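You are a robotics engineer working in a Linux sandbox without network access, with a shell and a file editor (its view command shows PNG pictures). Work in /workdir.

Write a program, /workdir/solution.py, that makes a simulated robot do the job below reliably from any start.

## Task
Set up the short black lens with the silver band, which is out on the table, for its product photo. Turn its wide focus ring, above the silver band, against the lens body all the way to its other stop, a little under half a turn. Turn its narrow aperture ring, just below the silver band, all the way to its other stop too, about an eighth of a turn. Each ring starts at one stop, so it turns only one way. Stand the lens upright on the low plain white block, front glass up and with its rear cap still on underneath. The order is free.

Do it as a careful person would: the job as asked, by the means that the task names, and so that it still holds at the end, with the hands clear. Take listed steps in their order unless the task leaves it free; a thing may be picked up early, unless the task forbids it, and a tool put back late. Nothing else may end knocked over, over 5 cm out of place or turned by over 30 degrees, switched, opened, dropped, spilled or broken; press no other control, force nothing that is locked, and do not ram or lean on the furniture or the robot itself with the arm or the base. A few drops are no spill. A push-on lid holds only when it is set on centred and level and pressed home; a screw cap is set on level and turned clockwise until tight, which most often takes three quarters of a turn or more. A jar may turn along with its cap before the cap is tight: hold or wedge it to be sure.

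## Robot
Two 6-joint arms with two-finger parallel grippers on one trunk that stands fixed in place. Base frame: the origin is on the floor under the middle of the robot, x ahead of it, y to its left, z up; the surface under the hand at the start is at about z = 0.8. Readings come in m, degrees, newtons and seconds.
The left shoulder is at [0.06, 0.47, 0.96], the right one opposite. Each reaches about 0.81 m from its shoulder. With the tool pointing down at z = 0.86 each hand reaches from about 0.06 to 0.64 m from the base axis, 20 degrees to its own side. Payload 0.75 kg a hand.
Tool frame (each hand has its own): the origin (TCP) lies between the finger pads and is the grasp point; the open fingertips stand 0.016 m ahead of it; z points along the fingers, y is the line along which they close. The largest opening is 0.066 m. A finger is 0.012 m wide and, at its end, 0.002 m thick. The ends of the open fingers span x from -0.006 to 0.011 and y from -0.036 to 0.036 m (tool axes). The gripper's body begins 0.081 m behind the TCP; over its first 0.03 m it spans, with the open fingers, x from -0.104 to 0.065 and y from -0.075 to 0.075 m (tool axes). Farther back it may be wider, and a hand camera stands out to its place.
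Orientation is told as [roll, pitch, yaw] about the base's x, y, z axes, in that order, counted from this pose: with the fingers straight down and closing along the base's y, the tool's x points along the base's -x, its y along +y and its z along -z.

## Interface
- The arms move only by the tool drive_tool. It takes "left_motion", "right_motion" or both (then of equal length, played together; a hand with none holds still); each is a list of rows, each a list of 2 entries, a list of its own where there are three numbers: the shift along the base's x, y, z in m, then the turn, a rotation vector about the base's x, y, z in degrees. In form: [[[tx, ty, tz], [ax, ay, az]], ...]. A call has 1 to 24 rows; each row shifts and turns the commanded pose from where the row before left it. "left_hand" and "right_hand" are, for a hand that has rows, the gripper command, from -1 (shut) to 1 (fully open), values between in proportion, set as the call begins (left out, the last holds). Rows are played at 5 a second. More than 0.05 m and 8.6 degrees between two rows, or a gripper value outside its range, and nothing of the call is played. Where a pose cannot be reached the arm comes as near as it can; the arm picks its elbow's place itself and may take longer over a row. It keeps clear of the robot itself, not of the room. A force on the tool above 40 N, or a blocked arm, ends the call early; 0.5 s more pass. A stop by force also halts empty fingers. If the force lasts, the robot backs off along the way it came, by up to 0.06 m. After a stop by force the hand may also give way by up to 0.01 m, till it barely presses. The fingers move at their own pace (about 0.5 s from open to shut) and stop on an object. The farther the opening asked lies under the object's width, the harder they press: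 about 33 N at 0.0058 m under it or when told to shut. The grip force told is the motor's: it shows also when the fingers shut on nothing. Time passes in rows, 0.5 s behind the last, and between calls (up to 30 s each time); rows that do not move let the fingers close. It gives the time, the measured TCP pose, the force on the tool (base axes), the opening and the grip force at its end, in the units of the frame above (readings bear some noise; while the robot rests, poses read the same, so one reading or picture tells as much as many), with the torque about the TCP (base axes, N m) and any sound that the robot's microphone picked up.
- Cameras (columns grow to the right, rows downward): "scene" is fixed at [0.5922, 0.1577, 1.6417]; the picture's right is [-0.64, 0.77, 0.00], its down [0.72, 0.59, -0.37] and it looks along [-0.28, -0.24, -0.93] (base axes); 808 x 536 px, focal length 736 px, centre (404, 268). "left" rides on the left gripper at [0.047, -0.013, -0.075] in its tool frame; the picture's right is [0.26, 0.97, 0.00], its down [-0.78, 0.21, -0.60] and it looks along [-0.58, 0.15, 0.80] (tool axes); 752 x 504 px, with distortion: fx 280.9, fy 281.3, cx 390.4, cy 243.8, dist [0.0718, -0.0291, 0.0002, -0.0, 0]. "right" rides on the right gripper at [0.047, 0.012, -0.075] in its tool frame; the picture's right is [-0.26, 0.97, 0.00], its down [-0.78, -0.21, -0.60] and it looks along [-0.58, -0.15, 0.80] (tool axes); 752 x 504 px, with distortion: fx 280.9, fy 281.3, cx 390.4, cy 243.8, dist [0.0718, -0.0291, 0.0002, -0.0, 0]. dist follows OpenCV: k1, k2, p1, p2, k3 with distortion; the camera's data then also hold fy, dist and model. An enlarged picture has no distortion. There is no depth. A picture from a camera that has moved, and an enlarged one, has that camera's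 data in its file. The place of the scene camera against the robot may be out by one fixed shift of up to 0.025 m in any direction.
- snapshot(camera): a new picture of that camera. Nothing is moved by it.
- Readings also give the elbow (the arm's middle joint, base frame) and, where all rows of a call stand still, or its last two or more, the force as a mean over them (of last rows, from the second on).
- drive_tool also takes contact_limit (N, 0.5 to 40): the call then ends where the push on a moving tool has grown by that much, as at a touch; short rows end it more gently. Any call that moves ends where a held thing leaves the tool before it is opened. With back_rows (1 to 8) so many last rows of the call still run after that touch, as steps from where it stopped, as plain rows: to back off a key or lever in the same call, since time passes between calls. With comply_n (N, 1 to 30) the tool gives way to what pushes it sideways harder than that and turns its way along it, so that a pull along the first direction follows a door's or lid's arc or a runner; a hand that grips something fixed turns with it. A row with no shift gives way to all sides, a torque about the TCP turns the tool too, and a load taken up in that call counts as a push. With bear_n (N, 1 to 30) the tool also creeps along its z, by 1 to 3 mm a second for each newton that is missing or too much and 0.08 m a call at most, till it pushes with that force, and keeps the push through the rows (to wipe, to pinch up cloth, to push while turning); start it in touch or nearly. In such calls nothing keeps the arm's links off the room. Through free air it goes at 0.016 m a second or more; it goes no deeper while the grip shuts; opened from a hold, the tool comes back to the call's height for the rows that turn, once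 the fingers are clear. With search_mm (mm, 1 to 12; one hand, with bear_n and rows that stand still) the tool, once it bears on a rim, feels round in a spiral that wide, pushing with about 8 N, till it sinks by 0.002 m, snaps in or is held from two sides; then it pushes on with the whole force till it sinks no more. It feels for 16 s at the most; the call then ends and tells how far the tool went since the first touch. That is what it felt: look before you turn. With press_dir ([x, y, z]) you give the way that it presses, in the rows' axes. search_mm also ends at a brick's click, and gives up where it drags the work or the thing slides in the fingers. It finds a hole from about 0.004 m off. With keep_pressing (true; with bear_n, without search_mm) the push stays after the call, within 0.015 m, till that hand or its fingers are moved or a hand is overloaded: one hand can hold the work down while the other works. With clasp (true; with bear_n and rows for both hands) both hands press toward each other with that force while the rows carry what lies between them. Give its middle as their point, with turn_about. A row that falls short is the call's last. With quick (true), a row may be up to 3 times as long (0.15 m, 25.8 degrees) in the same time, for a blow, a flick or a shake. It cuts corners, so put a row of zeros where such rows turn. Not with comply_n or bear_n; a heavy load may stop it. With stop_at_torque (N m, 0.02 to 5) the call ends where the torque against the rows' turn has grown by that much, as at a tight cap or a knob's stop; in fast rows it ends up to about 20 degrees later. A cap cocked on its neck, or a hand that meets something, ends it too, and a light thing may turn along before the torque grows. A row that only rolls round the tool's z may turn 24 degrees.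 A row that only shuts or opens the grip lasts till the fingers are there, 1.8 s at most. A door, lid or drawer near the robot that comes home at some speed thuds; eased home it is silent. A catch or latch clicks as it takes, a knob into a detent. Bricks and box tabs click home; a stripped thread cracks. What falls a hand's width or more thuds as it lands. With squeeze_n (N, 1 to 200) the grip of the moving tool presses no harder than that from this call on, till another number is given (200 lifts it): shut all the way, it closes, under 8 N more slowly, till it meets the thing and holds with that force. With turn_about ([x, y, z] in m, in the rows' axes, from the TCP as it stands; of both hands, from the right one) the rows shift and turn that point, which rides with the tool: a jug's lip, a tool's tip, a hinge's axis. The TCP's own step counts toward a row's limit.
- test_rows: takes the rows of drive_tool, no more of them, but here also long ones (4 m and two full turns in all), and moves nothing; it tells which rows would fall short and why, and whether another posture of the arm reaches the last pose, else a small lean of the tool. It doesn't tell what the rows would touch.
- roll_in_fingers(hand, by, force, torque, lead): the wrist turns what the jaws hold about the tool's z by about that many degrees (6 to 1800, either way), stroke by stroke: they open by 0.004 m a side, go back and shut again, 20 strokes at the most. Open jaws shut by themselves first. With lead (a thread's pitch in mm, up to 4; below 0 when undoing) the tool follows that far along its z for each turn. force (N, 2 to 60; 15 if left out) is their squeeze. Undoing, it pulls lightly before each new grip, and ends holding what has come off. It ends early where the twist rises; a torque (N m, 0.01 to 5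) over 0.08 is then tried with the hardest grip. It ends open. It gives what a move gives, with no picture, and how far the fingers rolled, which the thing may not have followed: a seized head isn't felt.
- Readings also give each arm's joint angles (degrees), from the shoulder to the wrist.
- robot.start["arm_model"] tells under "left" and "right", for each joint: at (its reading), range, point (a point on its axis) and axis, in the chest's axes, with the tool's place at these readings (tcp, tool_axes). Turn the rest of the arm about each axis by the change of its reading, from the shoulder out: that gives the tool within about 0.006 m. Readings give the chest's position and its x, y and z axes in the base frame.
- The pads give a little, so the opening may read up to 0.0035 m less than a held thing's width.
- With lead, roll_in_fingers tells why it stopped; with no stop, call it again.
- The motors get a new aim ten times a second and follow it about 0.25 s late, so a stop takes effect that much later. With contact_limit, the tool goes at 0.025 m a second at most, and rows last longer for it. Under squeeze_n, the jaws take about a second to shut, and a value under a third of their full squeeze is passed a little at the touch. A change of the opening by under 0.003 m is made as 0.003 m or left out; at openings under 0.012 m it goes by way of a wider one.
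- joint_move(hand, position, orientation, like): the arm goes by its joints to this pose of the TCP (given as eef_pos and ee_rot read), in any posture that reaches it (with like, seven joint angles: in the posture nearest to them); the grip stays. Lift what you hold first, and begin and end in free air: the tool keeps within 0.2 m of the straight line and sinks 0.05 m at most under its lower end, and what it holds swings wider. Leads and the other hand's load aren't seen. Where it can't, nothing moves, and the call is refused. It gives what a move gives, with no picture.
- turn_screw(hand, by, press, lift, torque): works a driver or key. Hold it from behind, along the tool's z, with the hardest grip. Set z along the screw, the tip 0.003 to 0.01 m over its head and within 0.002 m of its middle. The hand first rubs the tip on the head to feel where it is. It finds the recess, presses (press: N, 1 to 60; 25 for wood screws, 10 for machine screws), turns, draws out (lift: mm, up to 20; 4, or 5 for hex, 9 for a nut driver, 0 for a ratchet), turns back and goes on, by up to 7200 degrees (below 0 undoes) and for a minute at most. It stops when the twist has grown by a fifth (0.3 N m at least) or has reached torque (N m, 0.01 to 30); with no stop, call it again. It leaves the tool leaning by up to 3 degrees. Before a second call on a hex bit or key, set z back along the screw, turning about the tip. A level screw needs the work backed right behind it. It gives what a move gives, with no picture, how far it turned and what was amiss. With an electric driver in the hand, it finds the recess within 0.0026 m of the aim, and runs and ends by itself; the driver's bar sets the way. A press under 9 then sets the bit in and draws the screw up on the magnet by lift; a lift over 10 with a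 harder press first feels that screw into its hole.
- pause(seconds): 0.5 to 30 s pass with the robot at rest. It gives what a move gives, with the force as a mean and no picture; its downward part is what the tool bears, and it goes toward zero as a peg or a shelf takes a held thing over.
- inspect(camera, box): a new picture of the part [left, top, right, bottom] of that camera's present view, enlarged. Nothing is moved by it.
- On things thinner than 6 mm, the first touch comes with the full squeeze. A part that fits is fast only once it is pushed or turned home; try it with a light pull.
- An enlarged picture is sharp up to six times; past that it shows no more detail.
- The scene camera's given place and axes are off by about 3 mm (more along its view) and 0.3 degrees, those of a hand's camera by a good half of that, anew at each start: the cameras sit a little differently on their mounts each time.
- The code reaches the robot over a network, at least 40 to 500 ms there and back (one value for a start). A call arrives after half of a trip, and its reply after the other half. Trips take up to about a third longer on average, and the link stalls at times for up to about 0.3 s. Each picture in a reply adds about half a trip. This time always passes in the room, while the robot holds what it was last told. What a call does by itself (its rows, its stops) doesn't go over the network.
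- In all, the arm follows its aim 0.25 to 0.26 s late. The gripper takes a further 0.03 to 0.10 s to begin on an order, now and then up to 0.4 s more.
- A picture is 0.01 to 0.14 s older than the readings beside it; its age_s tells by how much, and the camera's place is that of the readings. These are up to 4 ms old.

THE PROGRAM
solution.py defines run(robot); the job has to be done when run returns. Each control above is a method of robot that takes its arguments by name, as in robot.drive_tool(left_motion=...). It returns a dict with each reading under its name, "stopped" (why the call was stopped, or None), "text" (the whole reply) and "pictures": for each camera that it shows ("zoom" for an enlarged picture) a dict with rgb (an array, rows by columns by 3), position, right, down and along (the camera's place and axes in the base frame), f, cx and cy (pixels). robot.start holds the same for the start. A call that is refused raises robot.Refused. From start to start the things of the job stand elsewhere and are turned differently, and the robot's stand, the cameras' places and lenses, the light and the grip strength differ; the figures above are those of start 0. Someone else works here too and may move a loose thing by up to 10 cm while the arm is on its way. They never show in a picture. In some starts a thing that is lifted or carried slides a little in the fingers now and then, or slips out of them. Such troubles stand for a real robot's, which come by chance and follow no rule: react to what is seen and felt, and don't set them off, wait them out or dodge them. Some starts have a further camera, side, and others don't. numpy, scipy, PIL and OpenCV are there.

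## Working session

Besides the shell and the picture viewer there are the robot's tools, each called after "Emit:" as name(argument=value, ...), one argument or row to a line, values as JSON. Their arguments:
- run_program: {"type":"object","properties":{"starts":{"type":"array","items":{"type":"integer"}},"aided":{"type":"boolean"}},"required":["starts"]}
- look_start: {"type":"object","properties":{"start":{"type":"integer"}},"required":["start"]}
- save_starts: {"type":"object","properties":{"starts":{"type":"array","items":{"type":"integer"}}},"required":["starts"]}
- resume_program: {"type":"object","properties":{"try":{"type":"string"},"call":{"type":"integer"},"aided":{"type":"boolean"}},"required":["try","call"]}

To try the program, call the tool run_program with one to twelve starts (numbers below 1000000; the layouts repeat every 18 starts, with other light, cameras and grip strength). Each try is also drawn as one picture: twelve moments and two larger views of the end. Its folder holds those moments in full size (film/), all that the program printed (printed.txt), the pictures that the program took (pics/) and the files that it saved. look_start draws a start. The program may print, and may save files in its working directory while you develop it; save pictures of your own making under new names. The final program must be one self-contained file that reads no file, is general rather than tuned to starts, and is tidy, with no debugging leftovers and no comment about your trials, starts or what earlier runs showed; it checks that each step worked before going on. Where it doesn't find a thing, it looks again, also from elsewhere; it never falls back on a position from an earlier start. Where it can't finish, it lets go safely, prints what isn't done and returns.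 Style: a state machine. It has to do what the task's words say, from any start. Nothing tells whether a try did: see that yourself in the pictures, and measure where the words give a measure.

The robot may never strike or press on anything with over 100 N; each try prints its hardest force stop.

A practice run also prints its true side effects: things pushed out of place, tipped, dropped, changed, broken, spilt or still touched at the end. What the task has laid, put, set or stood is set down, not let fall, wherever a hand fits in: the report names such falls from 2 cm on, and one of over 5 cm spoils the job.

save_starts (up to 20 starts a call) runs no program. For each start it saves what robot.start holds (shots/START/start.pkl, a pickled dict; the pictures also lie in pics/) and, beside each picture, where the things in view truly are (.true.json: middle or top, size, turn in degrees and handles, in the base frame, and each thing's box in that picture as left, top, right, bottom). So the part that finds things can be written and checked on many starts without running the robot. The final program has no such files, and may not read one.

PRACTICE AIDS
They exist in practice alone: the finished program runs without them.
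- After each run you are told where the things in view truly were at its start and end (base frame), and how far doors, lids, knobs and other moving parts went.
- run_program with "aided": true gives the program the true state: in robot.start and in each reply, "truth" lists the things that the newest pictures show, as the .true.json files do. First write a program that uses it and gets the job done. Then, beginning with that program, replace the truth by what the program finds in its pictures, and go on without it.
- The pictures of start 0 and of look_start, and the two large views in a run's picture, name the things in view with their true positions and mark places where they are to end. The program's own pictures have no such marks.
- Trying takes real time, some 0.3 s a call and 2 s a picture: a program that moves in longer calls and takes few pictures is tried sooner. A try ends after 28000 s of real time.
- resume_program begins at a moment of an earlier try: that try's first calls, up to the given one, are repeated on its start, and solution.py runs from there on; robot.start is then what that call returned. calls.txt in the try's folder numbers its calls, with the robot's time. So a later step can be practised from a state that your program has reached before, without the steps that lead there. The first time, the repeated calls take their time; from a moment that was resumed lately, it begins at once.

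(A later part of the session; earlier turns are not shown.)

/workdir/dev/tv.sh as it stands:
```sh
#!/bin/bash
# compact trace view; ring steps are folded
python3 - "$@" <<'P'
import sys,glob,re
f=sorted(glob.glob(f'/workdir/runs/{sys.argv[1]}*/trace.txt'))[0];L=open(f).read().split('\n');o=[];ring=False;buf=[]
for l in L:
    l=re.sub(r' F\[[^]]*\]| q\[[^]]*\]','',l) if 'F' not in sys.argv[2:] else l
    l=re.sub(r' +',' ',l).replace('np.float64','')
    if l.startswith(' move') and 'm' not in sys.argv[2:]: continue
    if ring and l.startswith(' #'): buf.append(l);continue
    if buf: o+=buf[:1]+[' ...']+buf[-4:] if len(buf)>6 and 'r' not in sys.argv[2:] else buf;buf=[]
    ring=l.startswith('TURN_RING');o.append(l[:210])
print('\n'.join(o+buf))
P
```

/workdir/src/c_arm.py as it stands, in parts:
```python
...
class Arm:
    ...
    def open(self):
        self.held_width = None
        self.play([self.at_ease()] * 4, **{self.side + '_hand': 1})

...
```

Emit:
run_program(
  starts=[3,5,6,8,9,11,12,13,14,15,16,17],
  aided=true,
)

```text
start 3: the program ran to its end; ended at 322 s after 181 calls; force stops 0; side effects: none; picture: runs/015_start3/film.png
truly, at the start (base frame, m): focus ring middle [0.44, 0.09, 0.857], turned to 0.0 degrees (shut 0.0, open 150.0); fixed telephoto aperture ring middle [0.44, 0.09, 0.818], turned to 0.0 degrees (shut 0.0, open 45.0); rear lens cap middle [0.44, 0.09, 0.806], turned -90.0 degrees; low display block middle [0.47, -0.073, 0.82], turned -96.0 degrees; fixed telephoto lens middle [0.44, 0.09, 0.848], turned -90.0 degrees; zip pull middle [0.612, 0.32, 0.86], turned -169.0 degrees
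truly, at the end (base frame, m): focus ring middle [0.471, -0.071, 0.897], turned to 150.0 degrees (shut 0.0, open 150.0); fixed telephoto aperture ring middle [0.471, -0.071, 0.858], turned to 45.0 degrees (shut 0.0, open 45.0); rear lens cap middle [0.471, -0.071, 0.846], turned 135.0 degrees; low display block middle [0.47, -0.073, 0.82], turned -96.0 degrees; fixed telephoto lens middle [0.471, -0.071, 0.888], turned 135.0 degrees; fifty-five millimetre lens cap middle [0.6, -0.42, 0.802], turned -90.0 degrees; zip pull middle [0.612, 0.32, 0.86], turned -169.0 degrees; memory card middle [0.736, -0.273, 0.801], turned -100.0 degrees; camera battery middle [0.756, -0.176, 0.806], turned -82.0 degrees
truly, parts that move: focus ring turns from 0 (shut) to 150 (open) degrees: 0 at the start, 0 to 150 on the way, 150 at the end; fixed telephoto aperture ring turns from 0 (shut) to 45 (open) degrees: 0 at the start, 0 to 45 on the way, 45 at the end
Done.

start 5: the program ran to its end; ended at 362 s after 230 calls; force stops 0; side effects: none; picture: runs/015_start5/film.png
truly, at the start (base frame, m): focus ring middle [0.49, 0.04, 0.857], turned to 0.0 degrees (shut 0.0, open 150.0); fixed telephoto aperture ring middle [0.49, 0.04, 0.818], turned to 0.0 degrees (shut 0.0, open 45.0); rear lens cap middle [0.49, 0.04, 0.806], turned -90.0 degrees; low display block middle [0.531, -0.127, 0.82], turned -100.0 degrees; fixed telephoto lens middle [0.49, 0.04, 0.848], turned -90.0 degrees
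truly, at the end (base frame, m): focus ring middle [0.533, -0.126, 0.897], turned to 150.0 degrees (shut 0.0, open 150.0); fixed telephoto aperture ring middle [0.533, -0.126, 0.858], turned to 45.0 degrees (shut 0.0, open 45.0); rear lens cap middle [0.533, -0.126, 0.846], turned 116.0 degrees; low display block middle [0.531, -0.127, 0.82], turned -100.0 degrees; fixed telephoto lens middle [0.533, -0.126, 0.888], turned 116.0 degrees; zip pull middle [0.662, 0.27, 0.86], turned -169.0 degrees
truly, parts that move: focus ring turns from 0 (shut) to 150 (open) degrees: 0 at the start, 0 to 150 on the way, 150 at the end; fixed telephoto aperture ring turns from 0 (shut) to 45 (open) degrees: 0 at the start, 0 to 45 on the way, 45 at the end; battery door turns from 0 (shut) to 110 (open) degrees: 0 at the start, 0 to 0 on the way, 0 at the end
carry: the lens has slid to the fingertips
Done.

start 6: the program ran to its end; ended at 345 s after 198 calls; force stops 0; side effects: none; picture: runs/015_start6/film.png
truly, at the start (base frame, m): focus ring middle [0.49, 0.09, 0.857], turned to 0.0 degrees (shut 0.0, open 150.0); fixed telephoto aperture ring middle [0.49, 0.09, 0.818], turned to 0.0 degrees (shut 0.0, open 45.0); rear lens cap middle [0.49, 0.09, 0.806], turned -90.0 degrees; low display block middle [0.514, -0.07, 0.82], turned 38.0 degrees; fixed telephoto lens middle [0.49, 0.09, 0.848], turned -90.0 degrees; zip pull middle [0.662, 0.32, 0.86], turned -169.0 degrees
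truly, at the end (base frame, m): focus ring middle [0.513, -0.068, 0.897], turned to 150.0 degrees (shut 0.0, open 150.0); fixed telephoto aperture ring middle [0.513, -0.068, 0.858], turned to 45.0 degrees (shut 0.0, open 45.0); rear lens cap middle [0.513, -0.068, 0.846], turned 128.0 degrees; low display block middle [0.514, -0.07, 0.82], turned 38.0 degrees; fixed telephoto lens middle [0.513, -0.068, 0.888], turned 128.0 degrees; fifty-five millimetre lens cap middle [0.65, -0.42, 0.802], turned -90.0 degrees; zip pull middle [0.662, 0.32, 0.86], turned -169.0 degrees
truly, parts that move: focus ring turns from 0 (shut) to 150 (open) degrees: 0 at the start, 0 to 150 on the way, 150 at the end; fixed telephoto aperture ring turns from 0 (shut) to 45 (open) degrees: 0 at the start, 0 to 45 on the way, 45 at the end
Done.

start 8: the program ran to its end; ended at 279 s after 178 calls; force stops 0; side effects: none; picture: runs/015_start8/film.png
truly, at the start (base frame, m): focus ring middle [0.44, 0.09, 0.857], turned to 0.0 degrees (shut 0.0, open 150.0); fixed telephoto aperture ring middle [0.44, 0.09, 0.818], turned to 0.0 degrees (shut 0.0, open 45.0); rear lens cap middle [0.44, 0.09, 0.806], turned -90.0 degrees; low display block middle [0.465, -0.085, 0.82], turned -73.0 degrees; fixed telephoto lens middle [0.44, 0.09, 0.848], turned -90.0 degrees; zip pull middle [0.612, 0.32, 0.86], turned -169.0 degrees; zip pull middle [0.69, 0.26, 0.849], turned -91.0 degrees; zip pull middle [0.741, 0.293, 1.031], turned -84.0 degrees; card door middle [0.644, 0.497, 0.936], turned to -0.0 degrees (shut 0.0, open 120.0); battery door middle [0.668, 0.464, 0.915], turned to 0.0 degrees (shut 0.0, open 110.0); flash battery door middle [0.696, 0.407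, 0.873], turned to -0.0 degrees (shut 0.0, open 120.0); flash gun middle [0.709, 0.407, 0.842], turned 153.0 degrees
truly, at the end (base frame, m): focus ring middle [0.468, -0.082, 0.897], turned to 150.0 degrees (shut 0.0, open 150.0); fixed telephoto aperture ring middle [0.468, -0.082, 0.858], turned to 45.0 degrees (shut 0.0, open 45.0); rear lens cap middle [0.468, -0.082, 0.846], turned 136.0 degrees; low display block middle [0.465, -0.085, 0.82], turned -73.0 degrees; fixed telephoto lens middle [0.468, -0.082, 0.888], turned 136.0 degrees; fifty-five millimetre lens cap middle [0.6, -0.42, 0.802], turned -90.0 degrees; zip pull middle [0.612, 0.32, 0.86], turned -169.0 degrees; memory card middle [0.736, -0.273, 0.801], turned -100.0 degrees; camera battery middle [0.756, -0.177, 0.806], turned -82.0 degrees
truly, parts that move: focus ring turns from 0 (shut) to 150 (open) degrees: 0 at the start, 0 to 150 on the way, 150 at the end; fixed telephoto aperture ring turns from 0 (shut) to 45 (open) degrees: 0 at the start, 0 to 45 on the way, 45 at the end; card door turns from 0 (shut) to 120 (open) degrees: -0 at the start, -0 to -0 on the way, -0 at the end; battery door turns from 0 (shut) to 110 (open) degrees: 0 at the start, 0 to 0 on the way, 0 at the end; flash battery door turns from 0 (shut) to 120 (open) degrees: -0 at the start, -0 to -0 on the way, -0 at the end
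Done.

start 9: the program ran to its end; ended at 158 s after 88 calls; force stops 6, the hardest at 40 N; side effects: none; picture: runs/015_start9/film.png
truly, at the start (base frame, m): focus ring middle [0.49, 0.09, 0.857], turned to 0.0 degrees (shut 0.0, open 150.0); fixed telephoto aperture ring middle [0.49, 0.09, 0.818], turned to 0.0 degrees (shut 0.0, open 45.0); rear lens cap middle [0.49, 0.09, 0.806], turned -90.0 degrees; low display block middle [0.512, -0.049, 0.82], turned 77.0 degrees; fixed telephoto lens middle [0.49, 0.09, 0.848], turned -90.0 degrees; zip pull middle [0.662, 0.32, 0.86], turned -169.0 degrees; zip pull middle [0.791, 0.294, 1.031], turned -84.0 degrees; zip pull middle [0.74, 0.26, 0.849], turned -91.0 degrees
truly, at the end (base frame, m): focus ring middle [0.484, 0.083, 0.857], turned to 0.0 degrees (shut 0.0, open 150.0); fixed telephoto aperture ring middle [0.484, 0.083, 0.818], turned to 0.0 degrees (shut 0.0, open 45.0); rear lens cap middle [0.484, 0.083, 0.806], turned -93.0 degrees; low display block middle [0.512, -0.049, 0.82], turned 77.0 degrees; fixed telephoto lens middle [0.484, 0.083, 0.848], turned -93.0 degrees; fifty-five millimetre lens cap middle [0.65, -0.42, 0.802], turned -90.0 degrees; zip pull middle [0.662, 0.32, 0.86], turned -169.0 degrees
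truly, parts that move: focus ring turns from 0 (shut) to 150 (open) degrees: 0 at the start, 0 to 0 on the way, 0 at the end; fixed telephoto aperture ring turns from 0 (shut) to 45 (open) degrees: 0 at the start, 0 to 0 on the way, 0 at the end; battery door turns from 0 (shut) to 110 (open) degrees: 0 at the start, 0 to 0 on the way, 0 at the end
hold: the lens has left the left hand
letting go: the left arm cannot reach there
hold: stopped in row 3 (left hand): the force on the tool passed its limit at 40 N (the readings are from after the stop); the commanded pose is now the measured one
hold: stopped in row 3 (left hand): the force on the tool passed its limit at 40 N (the readings are from after the stop); the commanded pose is now the measured one
hold: the left arm cannot reach there
hold: the left arm cannot reach there
hold: the left arm cannot reach there
hold: the left arm cannot reach there
Not done: the aperture ring is not at its other stop; the focus ring is not at its other stop; the lens is not standing on the block

start 11: the program ran to its end; ended at 319 s after 187 calls; force stops 0; side effects: none; picture: runs/015_start11/film.png
truly, at the start (base frame, m): focus ring middle [0.49, 0.09, 0.857], turned to 0.0 degrees (shut 0.0, open 150.0); fixed telephoto aperture ring middle [0.49, 0.09, 0.818], turned to 0.0 degrees (shut 0.0, open 45.0); rear lens cap middle [0.49, 0.09, 0.806], turned -90.0 degrees; low display block middle [0.532, -0.063, 0.82], turned 38.0 degrees; fixed telephoto lens middle [0.49, 0.09, 0.848], turned -90.0 degrees
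truly, at the end (base frame, m): focus ring middle [0.522, -0.069, 0.897], turned to 150.0 degrees (shut 0.0, open 150.0); fixed telephoto aperture ring middle [0.522, -0.069, 0.858], turned to 45.0 degrees (shut 0.0, open 45.0); rear lens cap middle [0.522, -0.069, 0.846], turned 128.0 degrees; low display block middle [0.532, -0.063, 0.82], turned 38.0 degrees; fixed telephoto lens middle [0.522, -0.069, 0.888], turned 128.0 degrees; fifty-five millimetre lens cap middle [0.65, -0.42, 0.802], turned -90.0 degrees; zip pull middle [0.662, 0.32, 0.86], turned -169.0 degrees
truly, parts that move: focus ring turns from 0 (shut) to 150 (open) degrees: 0 at the start, 0 to 150 on the way, 150 at the end; fixed telephoto aperture ring turns from 0 (shut) to 45 (open) degrees: 0 at the start, 0 to 45 on the way, 45 at the end
place: the left camera does not show the block
Done.

start 12: the program ran to its end; ended at 440 s after 245 calls; force stops 0; side effects: none; picture: runs/015_start12/film.png
truly, at the start (base frame, m): focus ring middle [0.44, 0.09, 0.857], turned to 0.0 degrees (shut 0.0, open 150.0); fixed telephoto aperture ring middle [0.44, 0.09, 0.818], turned to 0.0 degrees (shut 0.0, open 45.0); rear lens cap middle [0.44, 0.09, 0.806], turned -90.0 degrees; low display block middle [0.485, -0.04, 0.82], turned 57.0 degrees; fixed telephoto lens middle [0.44, 0.09, 0.848], turned -90.0 degrees; zip pull middle [0.612, 0.32, 0.86], turned -169.0 degrees
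truly, at the end (base frame, m): focus ring middle [0.49, -0.039, 0.897], turned to 150.0 degrees (shut 0.0, open 150.0); fixed telephoto aperture ring middle [0.49, -0.039, 0.858], turned to 45.0 degrees (shut 0.0, open 45.0); rear lens cap middle [0.49, -0.039, 0.846], turned 132.0 degrees; low display block middle [0.485, -0.04, 0.82], turned 57.0 degrees; fixed telephoto lens middle [0.49, -0.039, 0.888], turned 132.0 degrees; zip pull middle [0.612, 0.32, 0.86], turned -169.0 degrees; fifty-five millimetre lens cap middle [0.6, -0.42, 0.802], turned -90.0 degrees
truly, parts that move: focus ring turns from 0 (shut) to 150 (open) degrees: 0 at the start, 0 to 150 on the way, 150 at the end; fixed telephoto aperture ring turns from 0 (shut) to 45 (open) degrees: 0 at the start, 0 to 45 on the way, 45 at the end
hold: the lens has left the left hand
carry: the lens has slid to the fingertips
carry: the lens has left the right hand
Done.

start 13: the program ran to its end; ended at 406 s after 230 calls; force stops 0; side effects: none; picture: runs/015_start13/film.png
truly, at the start (base frame, m): focus ring middle [0.49, 0.09, 0.857], turned to 0.0 degrees (shut 0.0, open 150.0); fixed telephoto aperture ring middle [0.49, 0.09, 0.818], turned to 0.0 degrees (shut 0.0, open 45.0); rear lens cap middle [0.49, 0.09, 0.806], turned -90.0 degrees; low display block middle [0.531, -0.114, 0.82], turned 118.0 degrees; fixed telephoto lens middle [0.49, 0.09, 0.848], turned -90.0 degrees; zip pull middle [0.662, 0.32, 0.86], turned -169.0 degrees
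truly, at the end (base frame, m): focus ring middle [0.534, -0.108, 0.897], turned to 150.0 degrees (shut 0.0, open 150.0); fixed telephoto aperture ring middle [0.534, -0.108, 0.858], turned to 45.0 degrees (shut 0.0, open 45.0); rear lens cap middle [0.534, -0.108, 0.846], turned 124.0 degrees; low display block middle [0.531, -0.114, 0.82], turned 118.0 degrees; fixed telephoto lens middle [0.534, -0.108, 0.888], turned 124.0 degrees; fifty-five millimetre lens cap middle [0.65, -0.42, 0.802], turned -90.0 degrees; zip pull middle [0.662, 0.32, 0.86], turned -169.0 degrees
truly, parts that move: focus ring turns from 0 (shut) to 150 (open) degrees: 0 at the start, 0 to 150 on the way, 150 at the end; fixed telephoto aperture ring turns from 0 (shut) to 45 (open) degrees: 0 at the start, 0 to 45 on the way, 45 at the end
fetch: the lens has left the left hand
hold: the lens has left the left hand
Done.

start 14: the program ran to its end; ended at 323 s after 192 calls; force stops 0; side effects: none; picture: runs/015_start14/film.png
truly, at the start (base frame, m): focus ring middle [0.54, 0.04, 0.857], turned to 0.0 degrees (shut 0.0, open 150.0); fixed telephoto aperture ring middle [0.54, 0.04, 0.818], turned to 0.0 degrees (shut 0.0, open 45.0); rear lens cap middle [0.54, 0.04, 0.806], turned -90.0 degrees; low display block middle [0.57, -0.1, 0.82], turned -82.0 degrees; fixed telephoto lens middle [0.54, 0.04, 0.848], turned -90.0 degrees; zip pull middle [0.712, 0.27, 0.86], turned -169.0 degrees
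truly, at the end (base frame, m): focus ring middle [0.573, -0.096, 0.897], turned to 150.0 degrees (shut 0.0, open 150.0); fixed telephoto aperture ring middle [0.573, -0.096, 0.858], turned to 45.0 degrees (shut 0.0, open 45.0); rear lens cap middle [0.573, -0.096, 0.846], turned 106.0 degrees; low display block middle [0.57, -0.1, 0.82], turned -82.0 degrees; fixed telephoto lens middle [0.573, -0.096, 0.888], turned 106.0 degrees
truly, parts that move: focus ring turns from 0 (shut) to 150 (open) degrees: 0 at the start, 0 to 150 on the way, 150 at the end; fixed telephoto aperture ring turns from 0 (shut) to 45 (open) degrees: 0 at the start, 0 to 45 on the way, 45 at the end
Done.

start 15: the program ran to its end; ended at 365 s after 204 calls; force stops 0; side effects: none; picture: runs/015_start15/film.png
truly, at the start (base frame, m): focus ring middle [0.49, 0.09, 0.857], turned to 0.0 degrees (shut 0.0, open 150.0); fixed telephoto aperture ring middle [0.49, 0.09, 0.818], turned to 0.0 degrees (shut 0.0, open 45.0); rear lens cap middle [0.49, 0.09, 0.806], turned -90.0 degrees; low display block middle [0.5, -0.087, 0.82], turned -73.0 degrees; fixed telephoto lens middle [0.49, 0.09, 0.848], turned -90.0 degrees; zip pull middle [0.662, 0.32, 0.86], turned -169.0 degrees
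truly, at the end (base frame, m): focus ring middle [0.502, -0.084, 0.897], turned to 150.0 degrees (shut 0.0, open 150.0); fixed telephoto aperture ring middle [0.502, -0.084, 0.858], turned to 45.0 degrees (shut 0.0, open 45.0); rear lens cap middle [0.502, -0.084, 0.846], turned 130.0 degrees; low display block middle [0.5, -0.087, 0.82], turned -73.0 degrees; fixed telephoto lens middle [0.502, -0.084, 0.888], turned 130.0 degrees; fifty-five millimetre lens cap middle [0.65, -0.42, 0.802], turned -90.0 degrees; zip pull middle [0.662, 0.32, 0.86], turned -169.0 degrees
truly, parts that move: focus ring turns from 0 (shut) to 150 (open) degrees: 0 at the start, 0 to 150 on the way, 150 at the end; fixed telephoto aperture ring turns from 0 (shut) to 45 (open) degrees: 0 at the start, 0 to 45 on the way, 45 at the end
Done.

start 16: the program ran to its end; ended at 361 s after 217 calls; force stops 0; side effects: none; picture: runs/015_start16/film.png
truly, at the start (base frame, m): focus ring middle [0.49, 0.04, 0.857], turned to 0.0 degrees (shut 0.0, open 150.0); fixed telephoto aperture ring middle [0.49, 0.04, 0.818], turned to 0.0 degrees (shut 0.0, open 45.0); rear lens cap middle [0.49, 0.04, 0.806], turned -90.0 degrees; low display block middle [0.502, -0.152, 0.82], turned 65.0 degrees; fixed telephoto lens middle [0.49, 0.04, 0.848], turned -90.0 degrees; zip pull middle [0.662, 0.27, 0.86], turned -169.0 degrees
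truly, at the end (base frame, m): focus ring middle [0.503, -0.15, 0.897], turned to 150.0 degrees (shut 0.0, open 150.0); fixed telephoto aperture ring middle [0.503, -0.15, 0.858], turned to 45.0 degrees (shut 0.0, open 45.0); rear lens cap middle [0.503, -0.15, 0.846], turned 119.0 degrees; low display block middle [0.502, -0.152, 0.82], turned 65.0 degrees; fixed telephoto lens middle [0.503, -0.15, 0.888], turned 119.0 degrees; zip pull middle [0.662, 0.27, 0.86], turned -169.0 degrees
truly, parts that move: focus ring turns from 0 (shut) to 150 (open) degrees: 0 at the start, 0 to 150 on the way, 150 at the end; fixed telephoto aperture ring turns from 0 (shut) to 45 (open) degrees: 0 at the start, 0 to 45 on the way, 45 at the end
fetch: the lens has left the left hand
Done.

start 17: the program ran to its end; ended at 333 s after 204 calls; force stops 0; side effects: none; picture: runs/015_start17/film.png
truly, at the start (base frame, m): focus ring middle [0.54, 0.04, 0.857], turned to 0.0 degrees (shut 0.0, open 150.0); fixed telephoto aperture ring middle [0.54, 0.04, 0.818], turned to 0.0 degrees (shut 0.0, open 45.0); rear lens cap middle [0.54, 0.04, 0.806], turned -90.0 degrees; low display block middle [0.584, -0.098, 0.82], turned -126.0 degrees; fixed telephoto lens middle [0.54, 0.04, 0.848], turned -90.0 degrees
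truly, at the end (base frame, m): focus ring middle [0.585, -0.1, 0.897], turned to 150.0 degrees (shut 0.0, open 150.0); fixed telephoto aperture ring middle [0.585, -0.1, 0.858], turned to 45.0 degrees (shut 0.0, open 45.0); rear lens cap middle [0.585, -0.1, 0.846], turned 97.0 degrees; low display block middle [0.584, -0.098, 0.82], turned -125.0 degrees; fixed telephoto lens middle [0.585, -0.1, 0.888], turned 97.0 degrees
truly, parts that move: focus ring turns from 0 (shut) to 150 (open) degrees: 0 at the start, 0 to 150 on the way, 150 at the end; fixed telephoto aperture ring turns from 0 (shut) to 45 (open) degrees: 0 at the start, 0 to 45 on the way, 45 at the end; card door turns from 0 (shut) to 120 (open) degrees: -0 at the start, -0 to -0 on the way, -0 at the end
Done.
```

```bash
cd /workdir; dev/tv.sh 015_start9 F 2>/dev/null| sed 's/ foc [-0-9.]* ap [-0-9.]*//; s/Tz [-0-9.]* [-0-9.]* //; s/stopped in row \([0-9]*\) ([a-z]* hand): the \([a-z]*\) .*/STOP \1 \2/' | grep -v "drive r\|search_block" | cut -c1-150 | head -52
```

```text
cal [ 0.8 -0.1 -0.1] 0.8870967741935484 [0.6 0.5 0.4] 1.0
SURVEY
 #1 3s joint r n0 p[ 358.4 -199.7 1017.5] F[ 9.7 11.8 -3.7] w 65.9 65.9 q[ 42.2 -13.2 146.6 0.4 -31.3 -0.2] cap[0.49, 0.09, 0.806] y-90.0 t0
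 #2 5s joint l n0 p[ 289.9 215.6 1060.6] F[ 10.2 -10.7 6.1] w 65.9 65.9 q[ 47.8 -11.5 103.5 0.1 75.1 0.1] cap[0.49, 0.09, 0.806] y-90.0 t0
 search_lens v2 foot[478.9 95.9 815.3] tilt[1.1 2.3] share 0.84 cap[0.49, 0.09, 0.806] y-90.0 t0
HOLD
TAKE left 60 90
 #4 10s drive l n14 p[427.8 127.4 998.3] F[-16.9 15.6 -6.9] w 65.9 65.9 q[43.8 27.3 63. -2.1 86.3 75.6] cap[0.49, 0.09, 0.806] y-90.0 t0
 #5 13s drive l n13 p[478.6 95.2 974. ] F[ 16.8 -15.7 5.9] w 65.9 65.9 q[ 41.8 51.1 25. 0.2 103.9 102. ] cap[0.49, 0.09, 0.806] y-90.0 t0
 track_lens v3 foot[485.6 87.3 803.2] tilt[0.9 0.9] share 0.99 cap[0.49, 0.09, 0.806] y-90.0 t0
 #7 16s drive l n13 p[487.1 88.6 922.5] F[ 20.7 -17.2 4.8] w 65.9 65.9 q[ 41.2 52.1 33. 1.5 94.7 101.1] cap[0.49, 0.09, 0.806] y-90.0 t0
 track_lens v4 foot[486.4 88.6 803.1] tilt[1.1 0.5] share 0.90 cap[0.49, 0.09, 0.806] y-90.0 t0
 #9 20s drive l n14 p[488.6 90.2 896.7] F[ 20.4 -18.6 3.7] w 65.9 65.9 q[ 41.2 52.6 37.1 1.2 90.9 100.9] cap[0.49, 0.09, 0.806] y-90.0 t0
 track_lens v5 foot[486.8 89.1 802.7] tilt[1.2 0.7] share 0.92 cap[0.49, 0.09, 0.806] y-90.0 t0
 #11 23s drive l n6 p[488.4 90.1 896.9] F[-7.7 6.8 -0.4] w 59.7 65.9 q[ 41.2 52.6 37.1 1.2 90.9 101. ] -1 cap[0.49, 0.09, 0.806] y-90.0 t0
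 #12 25s drive l n6 p[488.3 90.3 896.5] F[ 24.7 -21. 6.2] w 59.3 65.9 q[ 41.2 52.2 37.9 1.1 90.2 100.9] -1 cap[0.49, 0.09, 0.806] y-90.0 t0
TRANSFER left [0.42, 0.1, 0.8] 0.8
BRING left 0.013
 #14 29s drive l n10 p[488.2 89.1 914.3] F[-1.5 0.5 -0.2] w 0.0 65.9 q[ 41.3 51.9 35.1 1. 92.7 101. ] STOP 6 held
LET_GO
 #16 32s drive l n4 p[490. 88.2 917.7] F[-3.2 2.5 -8.6] w 65.9 65.9 q[ 41.3 51.8 34.6 0.9 92.7 101. ] 1 cap[0.49, 0.09, 0.806] y-90.0 t0
 #17 34s joint l n0 p[ 290.2 215.7 1060.3] F[ 10.7 -10.2 7.1] w 65.9 65.9 q[ 47.8 -11.6 103.8 0.1 74.7 0.1] cap[0.49, 0.09, 0.806] y-90.0 t0
SURVEY
 search_lens v8 foot[477.3 95.8 814.7] tilt[1. 2.3] share 0.85 cap[0.49, 0.09, 0.806] y-90.0 t0
HOLD
TAKE left 60 90
 #19 39s drive l n14 p[427.3 127.2 996.5] F[-15.8 14.9 -8. ] w 65.9 65.9 q[43.8 27.4 63.2 -2. 86.1 75.5] cap[0.49, 0.09, 0.806] y-90.0 t0
 #20 42s drive l n13 p[476.6 93.9 978.7] F[-17.1 16. -8.3] w 65.9 65.9 q[ 42. 50.2 25.9 0.1 103.4 102. ] cap[0.49, 0.09, 0.806] y-90.0 t0
 track_lens v9 foot[483.4 86.8 803.1] tilt[1.1 1. ] share 0.99 cap[0.49, 0.09, 0.806] y-90.0 t0
 #22 46s drive l n13 p[486.7 88.9 922.9] F[ 18.5 -16. 5.6] w 65.9 65.9 q[ 41.2 52. 33.2 1.5 94.8 101.4] cap[0.49, 0.09, 0.806] y-90.0 t0
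 track_lens v10 foot[484.6 87.8 803.1] tilt[1.2 0.9] share 0.91 cap[0.49, 0.09, 0.806] y-90.0 t0
 #24 50s drive l n14 p[486.9 91.7 895.7] F[-14.7 12.4 -6.6] w 65.9 65.9 q[ 41.1 51.6 39.2 1.4 89.8 101. ] cap[0.49, 0.09, 0.806] y-90.0 t0
 #25 52s drive l n9 p[486.8 90.6 898.3] F[-14.3 13.6 -5.1] w 65.9 65.9 q[ 41.1 51.9 38.2 1.6 90.4 100.9] cap[0.49, 0.09, 0.806] y-90.0 t0
 track_lens v11 foot[485. 88.6 802.9] tilt[1.3 1. ] share 0.90 cap[0.49, 0.09, 0.806] y-90.0 t0
 #27 55s drive l n6 p[487.4 90.4 899.4] F[-4.7 2.8 0.9] w 59.3 65.9 q[ 41. 51.9 38. 1.7 90.5 100.9] -1 cap[0.49, 0.09, 0.806] y-90.0 t0
 #28 57s drive l n6 p[487.5 90.4 899.5] F[-11.5 9.9 0.4] w 59.3 65.9 q[ 41. 51.9 38. 1.7 90.5 100.9] -1 cap[0.49, 0.09, 0.806] y-90.0 t0
TRANSFER left [0.42, 0.1, 0.8] 0.8
BRING left 0.013
 #30 62s drive l n10 p[488.2 89.4 914.3] F[ 0.3 0.2 -3.9] w 59.3 65.9 q[ 41. 52.2 34.5 1.7 93.3 101.1] cap[0.49, 0.09, 0.806] y-90.0 t0
 track_lens v13 foot[486.5 86.1 817.9] tilt[0.9 1.6] share 0.88 cap[0.49, 0.09, 0.806] y-90.0 t0
BRING left 0.013 [0.42, 0.1, 0.8] 0.0
 #32 63s drive l n14 p[483.1 89.8 906.7] F[-26.1 21.3 -8.8] w 59.3 65.9 q[ 41.3 51.6 37. 1.7 92.2 101.3] STOP 3 force
 #33 64s drive l n14 p[480.4 89.1 905.8] F[-26.7 23.4 -8.7] w 59.3 65.9 q[ 41.6 51.1 38.2 1.7 91.6 101.5] STOP 3 force
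 #34 66s drive l n13 p[478.4 89.8 901.9] F[-25.7 21.4 -9.4] w 59.3 65.9 q[ 41.7 50.6 39.9 1.6 90.7 101.6] STOP 3 force
LET_GO
 #36 68s drive l n2 p[479.6 88.8 899.5] F[-1.7 0.8 -8.3] w 59.3 65.9 q[ 41.7 50.5 40.6 1.6 89.6 101.6] cap[0.49, 0.09, 0.806] y-90.0 t0
 #37 69s drive l n2 p[480. 88.5 899.2] F[ 22.5 -20.4 5. ] w 59.3 65.9 q[ 41.7 50.1 41.3 1.6 88.8 101.6] cap[0.49, 0.09, 0.806] y-90.0 t0
 #38 70s drive l n2 p[480.3 88.5 899. ] F[ 23.4 -20.6 6.9] w 59.3 65.9 q[ 41.7 49.4 42.8 1.6 87.4 101.6] cap[0.49, 0.09, 0.806] y-90.0 t0
 #39 72s drive l n4 p[481.3 87.7 899.4] F[ 12.8 -12.2 -0.9] w 65.9 65.9 q[ 41.6 49.4 42.8 1.7 87.1 101.6] 1 cap[0.49, 0.09, 0.806] y-90.0 t0
 #40 75s drive l n15 p[485.4 85.8 960.8] F[ 1.6 -0.4 -0.8] w 65.9 65.9 q[ 41.5 51. 27.9 1.7 98.8 101.8] cap[0.49, 0.09, 0.806] y-90.0 t0
 #41 78s drive l n10 p[482.5 85.9 955.9] F[ 20.5 -17.9 5.2] w 65.9 65.9 q[ 41.6 49.8 31.1 1.9 97.1 102. ] cap[0.49, 0.09, 0.806] y-90.0 t0
 #42 80s joint l n0 p[ 289.6 215.6 1060.6] F[ 10.5 -10.3 6.3] w 65.9 65.9 q[ 47.9 -11.6 103.6 0. 75. 0.2] cap[0.49, 0.09, 0.806] y-90.0 t0
```

```bash
cd /workdir; cat > dev/sl.sh <<'E'
#!/bin/bash
# what led up to each LET_GO
for r in "$@"; do echo "== $r"; dev/tv.sh $r | sed 's/ foc [-0-9.]* ap [-0-9.]*//; s/Tz [-0-9.]* [-0-9.]* //; s/stopped in row \([0-9]*\) ([a-z]* hand): the \([a-z]*\) .*measured one/STOP \1 \2/' | grep -B${B:-7} -A${A:-1} "^LET_GO" | cut -c1-140; done
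E
chmod +x dev/sl.sh; dev/sl.sh 015_start5 015_start12 015_start13 015_start16
```

```text
== 015_start5
 #173 263s drive r n6 p[416.2 83.2 886.5] w 66.0 59.6 -1 cap[0.415, 0.091, 0.806] y136.0 t1
 #174 265s drive r n6 p[416. 82.8 886.1] w 66.0 59.2 -1 cap[0.415, 0.09, 0.806] y136.0 t1
 search_block v35 top[ 528.9 -116.6 840. ] yaw 81 share 0.95 [0.531, -0.127, 0.82]
TRANSFER right [0.533, -0.129, 0.84] 0.84 -21.759
BRING right 0.013
 #176 269s drive r n10 p[417.5 81.3 896.6] w 66.0 59.2 cap[0.416, 0.088, 0.816] y136.0 t1
 track_lens v36 foot[412.5 89.5 789.7] tilt[ 6.1 -1.8] share 0.58 cap[0.416, 0.087, 0.816] y136.0 t1
LET_GO
 #178 270s drive r n2 p[417.2 82.4 897.9] w 66.0 59.2 cap[0.416, 0.09, 0.818] y136.0 t1
== 015_start12
 search_block v6 top[488.6 -23. 840. ] yaw 57 share 0.89 [0.485, -0.04, 0.82]
TRANSFER left [0.42, 0.1, 0.8] 0.8
BRING left 0.013
 #14 30s drive l n10 p[442.3 89.6 909.8] w 59.2 66.1 cap[0.442, 0.089, 0.818] y-90.0 t0
 track_lens v7 foot[441.2 90.5 814.3] tilt[ 0.4 -0.4] share 0.88 cap[0.442, 0.089, 0.818] y-90.0 t0
BRING left 0.013 [0.42, 0.1, 0.8] 0.0
 #16 34s drive l n14 p[420.2 99.7 916.6] w 0.0 66.1 STOP 9 held cap[0.422, 0.099, 0.806] y-91.0 t0 foc 0.
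LET_GO
 #17 36s drive r n4 p[ 356.6 -202.1 1020.3] w 0.0 66.1 1 cap[0.422, 0.099, 0.806] y-91.0 t0
--
 #170 297s drive r n6 p[429.8 82.8 889.5] w 66.1 59.2 -1 cap[0.427, 0.099, 0.806] y144.0 t0
 #171 299s drive r n6 p[429.8 83. 889.5] w 66.1 59.0 -1 cap[0.427, 0.099, 0.806] y144.0 t0
 search_block v35 top[489.9 -23.8 840. ] yaw 57 share 0.88 [0.485, -0.04, 0.82]
TRANSFER right [0.496, -0.053, 0.84] 0.84 -11.733
BRING right 0.013
 #173 302s drive r n10 p[429.8 83.1 900.1] w 66.1 59.0 cap[0.428, 0.098, 0.816] y144.0 t0
 track_lens v36 foot[439.2 90.2 793.5] tilt[-0.7 -0.3] share 0.56 cap[0.428, 0.099, 0.816] y144.0 t0
LET_GO
 #175 304s drive r n2 p[429.5 84.8 902.3] w 66.1 59.0 cap[0.428, 0.101, 0.819] y144.0 t1
--
 #200 351s drive r n10 p[430.4 85.7 896.2] w 66.1 59.0 cap[0.428, 0.101, 0.815] y144.0 t1
 track_lens v45 foot[437. 91.8 807.4] tilt[ 1.5 -0. ] share 0.53 cap[0.428, 0.101, 0.815] y144.0 t1
BRING right 0.013 [0.451, 0.059, 0.808] -2.606
 #202 356s drive r n12 p[444.3 55.1 898.1] w 66.1 59.0 cap[0.442, 0.071, 0.817] y142.0 t1
 track_lens v46 foot[450.5 60.9 808.6] tilt[ 1.7 -0.4] share 0.55 cap[0.442, 0.071, 0.816] y142.0 t1
BRING right 0.013
 #204 358s drive r n14 p[445.5 54.5 942.1] w 66.1 0.0 STOP 6 held cap[0.44, 0.07, 0.806] y140.0 t0 foc 1
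LET_GO
 #205 360s drive r n4 p[446. 54.3 945.4] w 66.1 65.9 1 cap[0.44, 0.07, 0.806] y140.0 t0
== 015_start13
 search_block v6 top[ 523.6 -109.2 840. ] yaw 27 share 0.75 [0.531, -0.114, 0.82]
TRANSFER left [0.42, 0.1, 0.8] 0.8 -4.285
BRING left 0.013
 #16 35s drive l n10 p[488.5 88. 912.8] w 58.8 66.0 cap[0.491, 0.091, 0.821] y-90.0 t0
 track_lens v7 foot[490.8 82.5 819.4] tilt[-0.8 3.1] share 0.89 cap[0.491, 0.091, 0.821] y-90.0 t0
BRING left 0.013 [0.42, 0.1, 0.8] -4.285
 #18 39s drive l n21 p[445.5 96.9 916.4] w 0.0 66.0 STOP 9 held cap[0.464, 0.098, 0.806] y-91.0 t0 foc 0.
LET_GO
 #19 40s drive r n4 p[ 357. -202.4 1019.6] w 0.0 66.0 1 cap[0.464, 0.098, 0.806] y-91.0 t0
--
 search_block v14 top[ 523.6 -109.2 840. ] yaw 27 share 0.76 [0.531, -0.114, 0.82]
TRANSFER left [0.42, 0.1, 0.8] 0.8
BRING left 0.013
 #38 80s drive l n10 p[462.3 94.3 908.6] w 59.2 66.0 cap[0.464, 0.098, 0.806] y-91.0 t0
 track_lens v15 foot[464.2 90.7 815.7] tilt[-1.3 1.9] share 0.87 cap[0.464, 0.098, 0.806] y-91.0 t0
BRING left 0.013 [0.42, 0.1, 0.8] 0.0
 #40 83s drive l n18 p[429.9 101.1 912. ] w 0.0 66.0 STOP 8 held cap[0.464, 0.098, 0.806] y-91.0 t0 foc 0.
LET_GO
 #41 85s drive r n4 p[ 358.1 -200.7 1020. ] w 0.0 66.0 1 cap[0.464, 0.098, 0.806] y-91.0 t0
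== 015_start16
 track_lens v7 foot[488.5 45.9 798.7] tilt[2.9 1.7] share 0.87 cap[0.49, 0.04, 0.806] y-90.0 t0
 #14 28s drive l n6 p[491.1 50.5 894.5] w 59.6 66.1 -1 cap[0.49, 0.04, 0.806] y-90.0 t0
 #15 30s drive l n6 p[491.1 50.6 894.5] w 59.2 66.1 -1 cap[0.49, 0.04, 0.806] y-90.0 t0
 search_block v8 top[ 491.5 -155.5 840. ] yaw 66 share 0.94 [0.502, -0.152, 0.82]
TRANSFER left [0.41, 0.09, 0.8] 0.8 -1.542
BRING left 0.013
 #17 34s drive l n10 p[494.1 49. 917.4] w 0.0 66.1 STOP 5 held cap[0.488, 0.041, 0.806] y-91.0 t0 foc 0.
LET_GO
 #18 36s drive r n4 p[ 357.5 -201.9 1017.2] w 0.0 66.1 1 cap[0.488, 0.041, 0.806] y-91.0 t0
```

```bash
cd /workdir; grep -A8 "^PLACE" runs/015_start11/trace.txt | grep -v "#" | cut -c1-140; grep -h -A12 "^PLACE" runs/015*/trace.txt | grep search_block | sed 's/.*share \([0-9.]*\).*/\1/' | tr '\n' ' '; echo; for r in runs/015*; do grep search_block $r/trace.txt | tail -1 | sed 's/.*share \([0-9.]*\).*/\1/' | tr '\n' ' '; done; n=$(grep -A8 "^PLACE" runs/015_start11/trace.txt | grep -o "search_block v[0-9]*" | head -1 | tr -dc 0-9); python3 - $n <<'P'
import cv2,numpy as np,sys
L=[('015_start5',34),('015_start5',36),('015_start12',36),('015_start11',int(sys.argv[1]))]
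ims=[cv2.imread(f'/workdir/runs/{r}/v{n:03d}.jpg') for r,n in L]
cv2.imwrite('/workdir/pics/a.jpg',np.vstack([np.hstack(ims[:2]),np.hstack(ims[2:])]))
P
```

```text
PLACE
   move l miss[-0.1 -0.5 -0.4] rot[ 0.2  0.1 -0.1] bias[-0.   0.1 -0.1  0.   0.1  0. ]
 track_lens v39 foot[521.9 -76.1 849.1] tilt[-6.5  0.3] share 0.83  cap[0.521, -0.071, 0.854] y128.0 t6 foc 150.0 ap 45.0
 search_block v40 top[516.4 -77.9 839.9] yaw 42 share 0.26 [0.532, -0.063, 0.82]
LET_GO
0.26 0.43 0.47 0.45 0.37 0.33 0.36 0.37 0.38 0.45 0.38 0.36 0.46 0.44 0.42 0.43 0.47 0.33 0.37 
0.60 0.56 0.34 0.62 0.66 0.58 0.64 0.48 0.45 0.50 0.54 0.81 
```

View /workdir/pics/a.jpg

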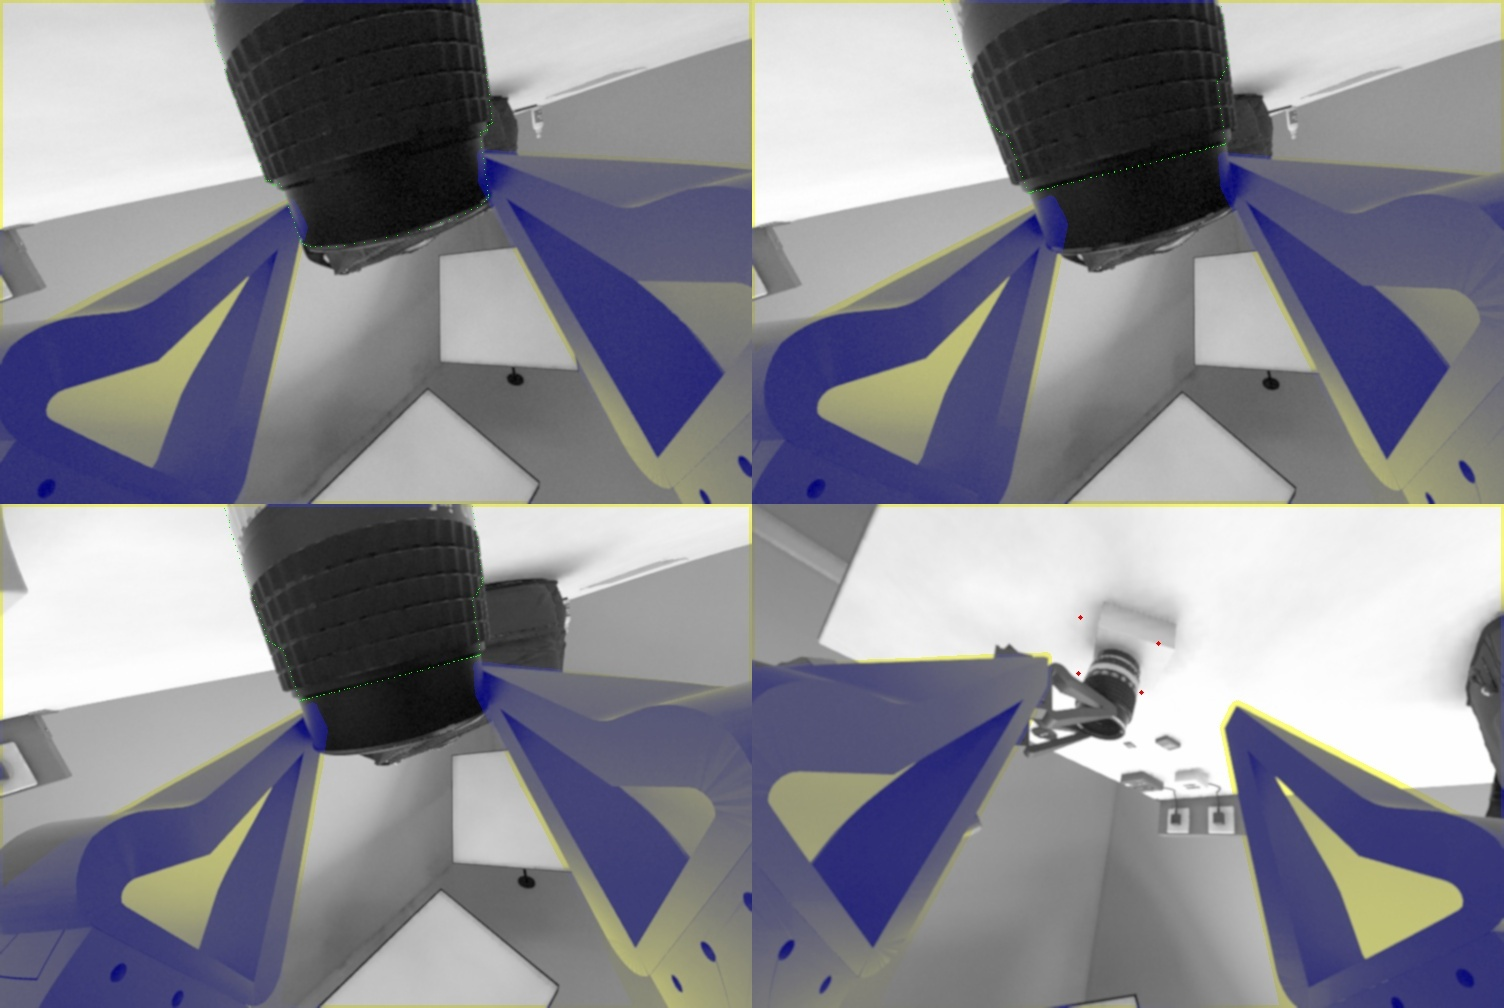

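```bash
cd /workdir; cat > dev/sd.py <<'P'
import sys,glob,re,numpy as np
# lens in hand: fit minus TCP (z) and tilt at every look while held; truth likewise
for r in sorted(sum((glob.glob(f'runs/{p}*') for p in sys.argv[1:]),[])):
    o='';tcp={};arm=None;st=''
    for l in open(r+'/trace.txt'):
        m=re.match(r' +#\d+ \d+s \w+ (.) n\d+ p\[([^]]*)\]',l)
        if m: tcp[m[1]]=np.array(m[2].split(),float)
        if l.startswith('TAKE'): arm=l.split()[1][0];o+=f'\n   {arm}{l.split()[3]}:';st='take';last=None
        elif l.startswith('BRING'):
            if st=='take' and last: o+=' ('+last+')'
            st='bring'
        elif l.startswith('PUT_BACK'): st='bring'
        elif l.startswith('LET_GO'): o+=' LETGO';st=''
        m=re.search(r'track_lens v\d+ foot\[([^]]*)\] tilt\[([^]]*)\] share ([\d.]+)(?:.*cap\[([^]]*)\] y\S+ t(\d+))?',l)
        if m and st in('take','bring'):
            f=np.array(m[1].split(),float);t=np.array(m[2].split(),float);last=f'{tcp[arm][2]-f[2]:.0f}/{t[0]:.0f},{t[1]:.0f}'+(f'/t{m[5]}' if m[5] and m[5] not in '01' else '')
            if st=='bring': o+=' '+last;st=''
    print(r[5:],o)
P
python3 dev/sd.py 015 | sed 's/-0/0/g'; dev/tv.sh 015_start11 | awk '/^CARRY/{f=1} f' | sed 's/ foc [-0-9.]* ap [-0-9.]*//; s/Tz [-0-9.]* [-0-9.]* //' | grep -A22 TRANSFER | cut -c1-120
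```

```text
015_start11 
   l70: (94/0,1) 94/0,1 94/0,1
   l90: (94/1,0) 94/0,0 94/0,0 94/0,1/t2 94/-1,1
   r20: (88/2,-4) 88/4,-3 85/8,0 82/2,-5 86/-3,-6 LETGO
015_start12 
   l90: (96/0,-1) 96/0,0 LETGO
   l90: (95/0,-1) 96/0,-1 95/0,0 95/0,-1 95/-1,1
   r20: (91/1,1) 107/-1,0 LETGO
   r20: (89/1,1) 89/2,0 90/2,0 LETGO
   r20: (91/0,1) 87/3,4 90/1,0 86/4,1
015_start13 
   l70: (94/-1,3) 93/-1,3 LETGO
   l90: (93/-1,2) 93/-1,2 LETGO
   l90: (95/-1,2) 95/0,2 95/0,2 95/0,2 95/-1,2 95/-2,2
   r20: (90/-3,2) 93/-1,2 93/0,3 93/0,3 92/-1,3 92/-2,3
015_start14 
   l50: (91/-4,-2) 91/-4,-2 92/-4,-1/t2
   l90: (94/-2,-3) 94/-2,-3 94/-2,-3 94/-2,-3 94/-3,-2/t2 93/-5,0/t2
   r20: (92/1,0) 92/2,0 92/2,0 92/2,0 92/1,0 91/1,0
015_start15 
   l70: (94/-2,-1) 95/-1,-1 94/-1,-1
   l90: (93/-1,-1) 93/-1,-1 93/-1,-1 93/-1,-1 93/-3,1/t2
   r20: (88/2,-2) 90/3,-2 86/5,-1 87/7,0 90/4,-2 90/3,-2
015_start16 
   l60: (96/3,2) LETGO
   l60: (94/3,2) 95/3,1 95/3,1
   l90: (96/3,0) 95/4,0 95/4,0 95/3,0 94/3,2
   r20: (91/2,-2) 91/1,-3 91/4,-2 90/3,-2 91/1,-3
015_start17 
   l50: (93/-5,-5) 94/-5,-5 94/-7,-2/t3
   l90: (93/-4,-4) 93/-4,-4 93/-4,-4 93/-4,-4 93/-4,-4 92/-5,-3
   r20: (90/-1,1) 90/0,1 90/1,1 90/1,1 89/0,1 89/-1,1
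015_start3 
   l90: (93/1,-2) 93/1,-2 93/1,-2 94/1,-2 93/1,-2 93/0,0
   r20: (89/-1,-1) 86/1,2 86/2,2 87/2,2 90/0,0 89/0,0
015_start5 
   l60: (93/0,0) 93/-1,-1 93/-1,-1
   l90: (93/0,-2) 92/0,-2 92/0,-2 92/0,-2 92/0,-1
   r20: (92/6,-2) 107/6,-2 LETGO
   r20: (90/5,-2) 90/7,-2 90/7,-3 90/6,-3 90/5,-4 90/5,-4
015_start6 
   l70: (93/-1,4) 93/-1,4 93/0,4
   l90: (94/0,3) 95/0,4 94/0,4 95/-1,4 94/0,4
   r20: (90/-3,4) 92/-1,4 92/0,5 92/0,5 92/0,5 92/0,5
015_start8 
   l90: (94/-1,-2) 94/0,-2 94/0,-2 94/0,-2 94/0,-2 93/-2,-1
   r20: (91/0,-2) 90/3,-1 90/3,0 90/4,1 89/2,0 89/1,0
015_start9 
   l90: (94/1,1) LETGO
   l90: (95/1,1) 96/1,2 LETGO
   l90: (94/1,1) 95/2,1 LETGO
   l90: LETGO
   l90: LETGO
   l90: LETGO
   l90: LETGO
TRANSFER right [0.522, -0.05, 0.84] 0.84 -16.167
BRING right 0.013
 #167 284s drive r n10 p[415.4 101.1 902.5] w 66.0 59.3 cap[0.43, 0.096, 0.806] y144.0 t0
 track_lens v35 foot[416.3 112.4 814.4] tilt[ 4.4 -3.1] share 0.45 cap[0.43, 0.096, 0.806] y144.0 t0
BRING right 0.013 [0.458, 0.051, 0.815] -6.011
 #169 288s drive r n15 p[455.5 39.6 899.8] w 66.0 59.3 cap[0.43, 0.096, 0.806] y144.0 t0
 track_lens v36 foot[462.2 50.5 815.2] tilt[ 7.7 -0.2] share 0.41 cap[0.43, 0.096, 0.806] y144.0 t0
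BRING right 0.013
 #171 292s drive r n13 p[446.8 35.1 935.3] w 66.0 59.3 cap[0.43, 0.096, 0.806] y144.0 t0
 track_lens v37 foot[465. 55.6 853. ] tilt[ 1.6 -5.4] share 0.49 cap[0.43, 0.096, 0.806] y144.0 t0
BRING right 0.013 [0.522, -0.05, 0.84] -10.157
 #173 297s drive r n18 p[500.6 -66.7 934. ] w 66.0 59.3 cap[0.43, 0.096, 0.806] y144.0 t0
 track_lens v38 foot[514.4 -53.3 847.9] tilt[-3.1 -5.9] share 0.54 cap[0.43, 0.096, 0.806] y144.0 t0
PLACE
 #175 302s drive l n14 p[ 389.7 89.7 1039.6] w 66.0 59.3 cap[0.43, 0.096, 0.806] y144.0 t0
 track_lens v39 foot[521.9 -76.1 849.1] tilt[-6.5 0.3] share 0.83 cap[0.521, -0.071, 0.854] y128.0 t6
 search_block v40 top[516.4 -77.9 839.9] yaw 42 share 0.26 [0.532, -0.063, 0.82]
LET_GO
 #177 304s drive r n2 p[501. -65.8 936.3] w 66.0 59.3 cap[0.522, -0.07, 0.855] y128.0 t7
 #178 305s drive r n2 p[501.1 -65.8 933. ] w 66.0 59.3 cap[0.522, -0.07, 0.852] y128.0 t7
 #179 306s drive r n2 p[500.9 -65.5 929.7] w 66.0 59.3 cap[0.522, -0.07, 0.849] y128.0 t6
 #180 307s drive r n2 p[501.3 -65.4 929.4] w 66.0 59.3 cap[0.522, -0.07, 0.849] y128.0 t6
 #181 308s drive r n2 p[501.8 -65.2 929.2] w 66.0 59.3 cap[0.522, -0.069, 0.849] y128.0 t6
```

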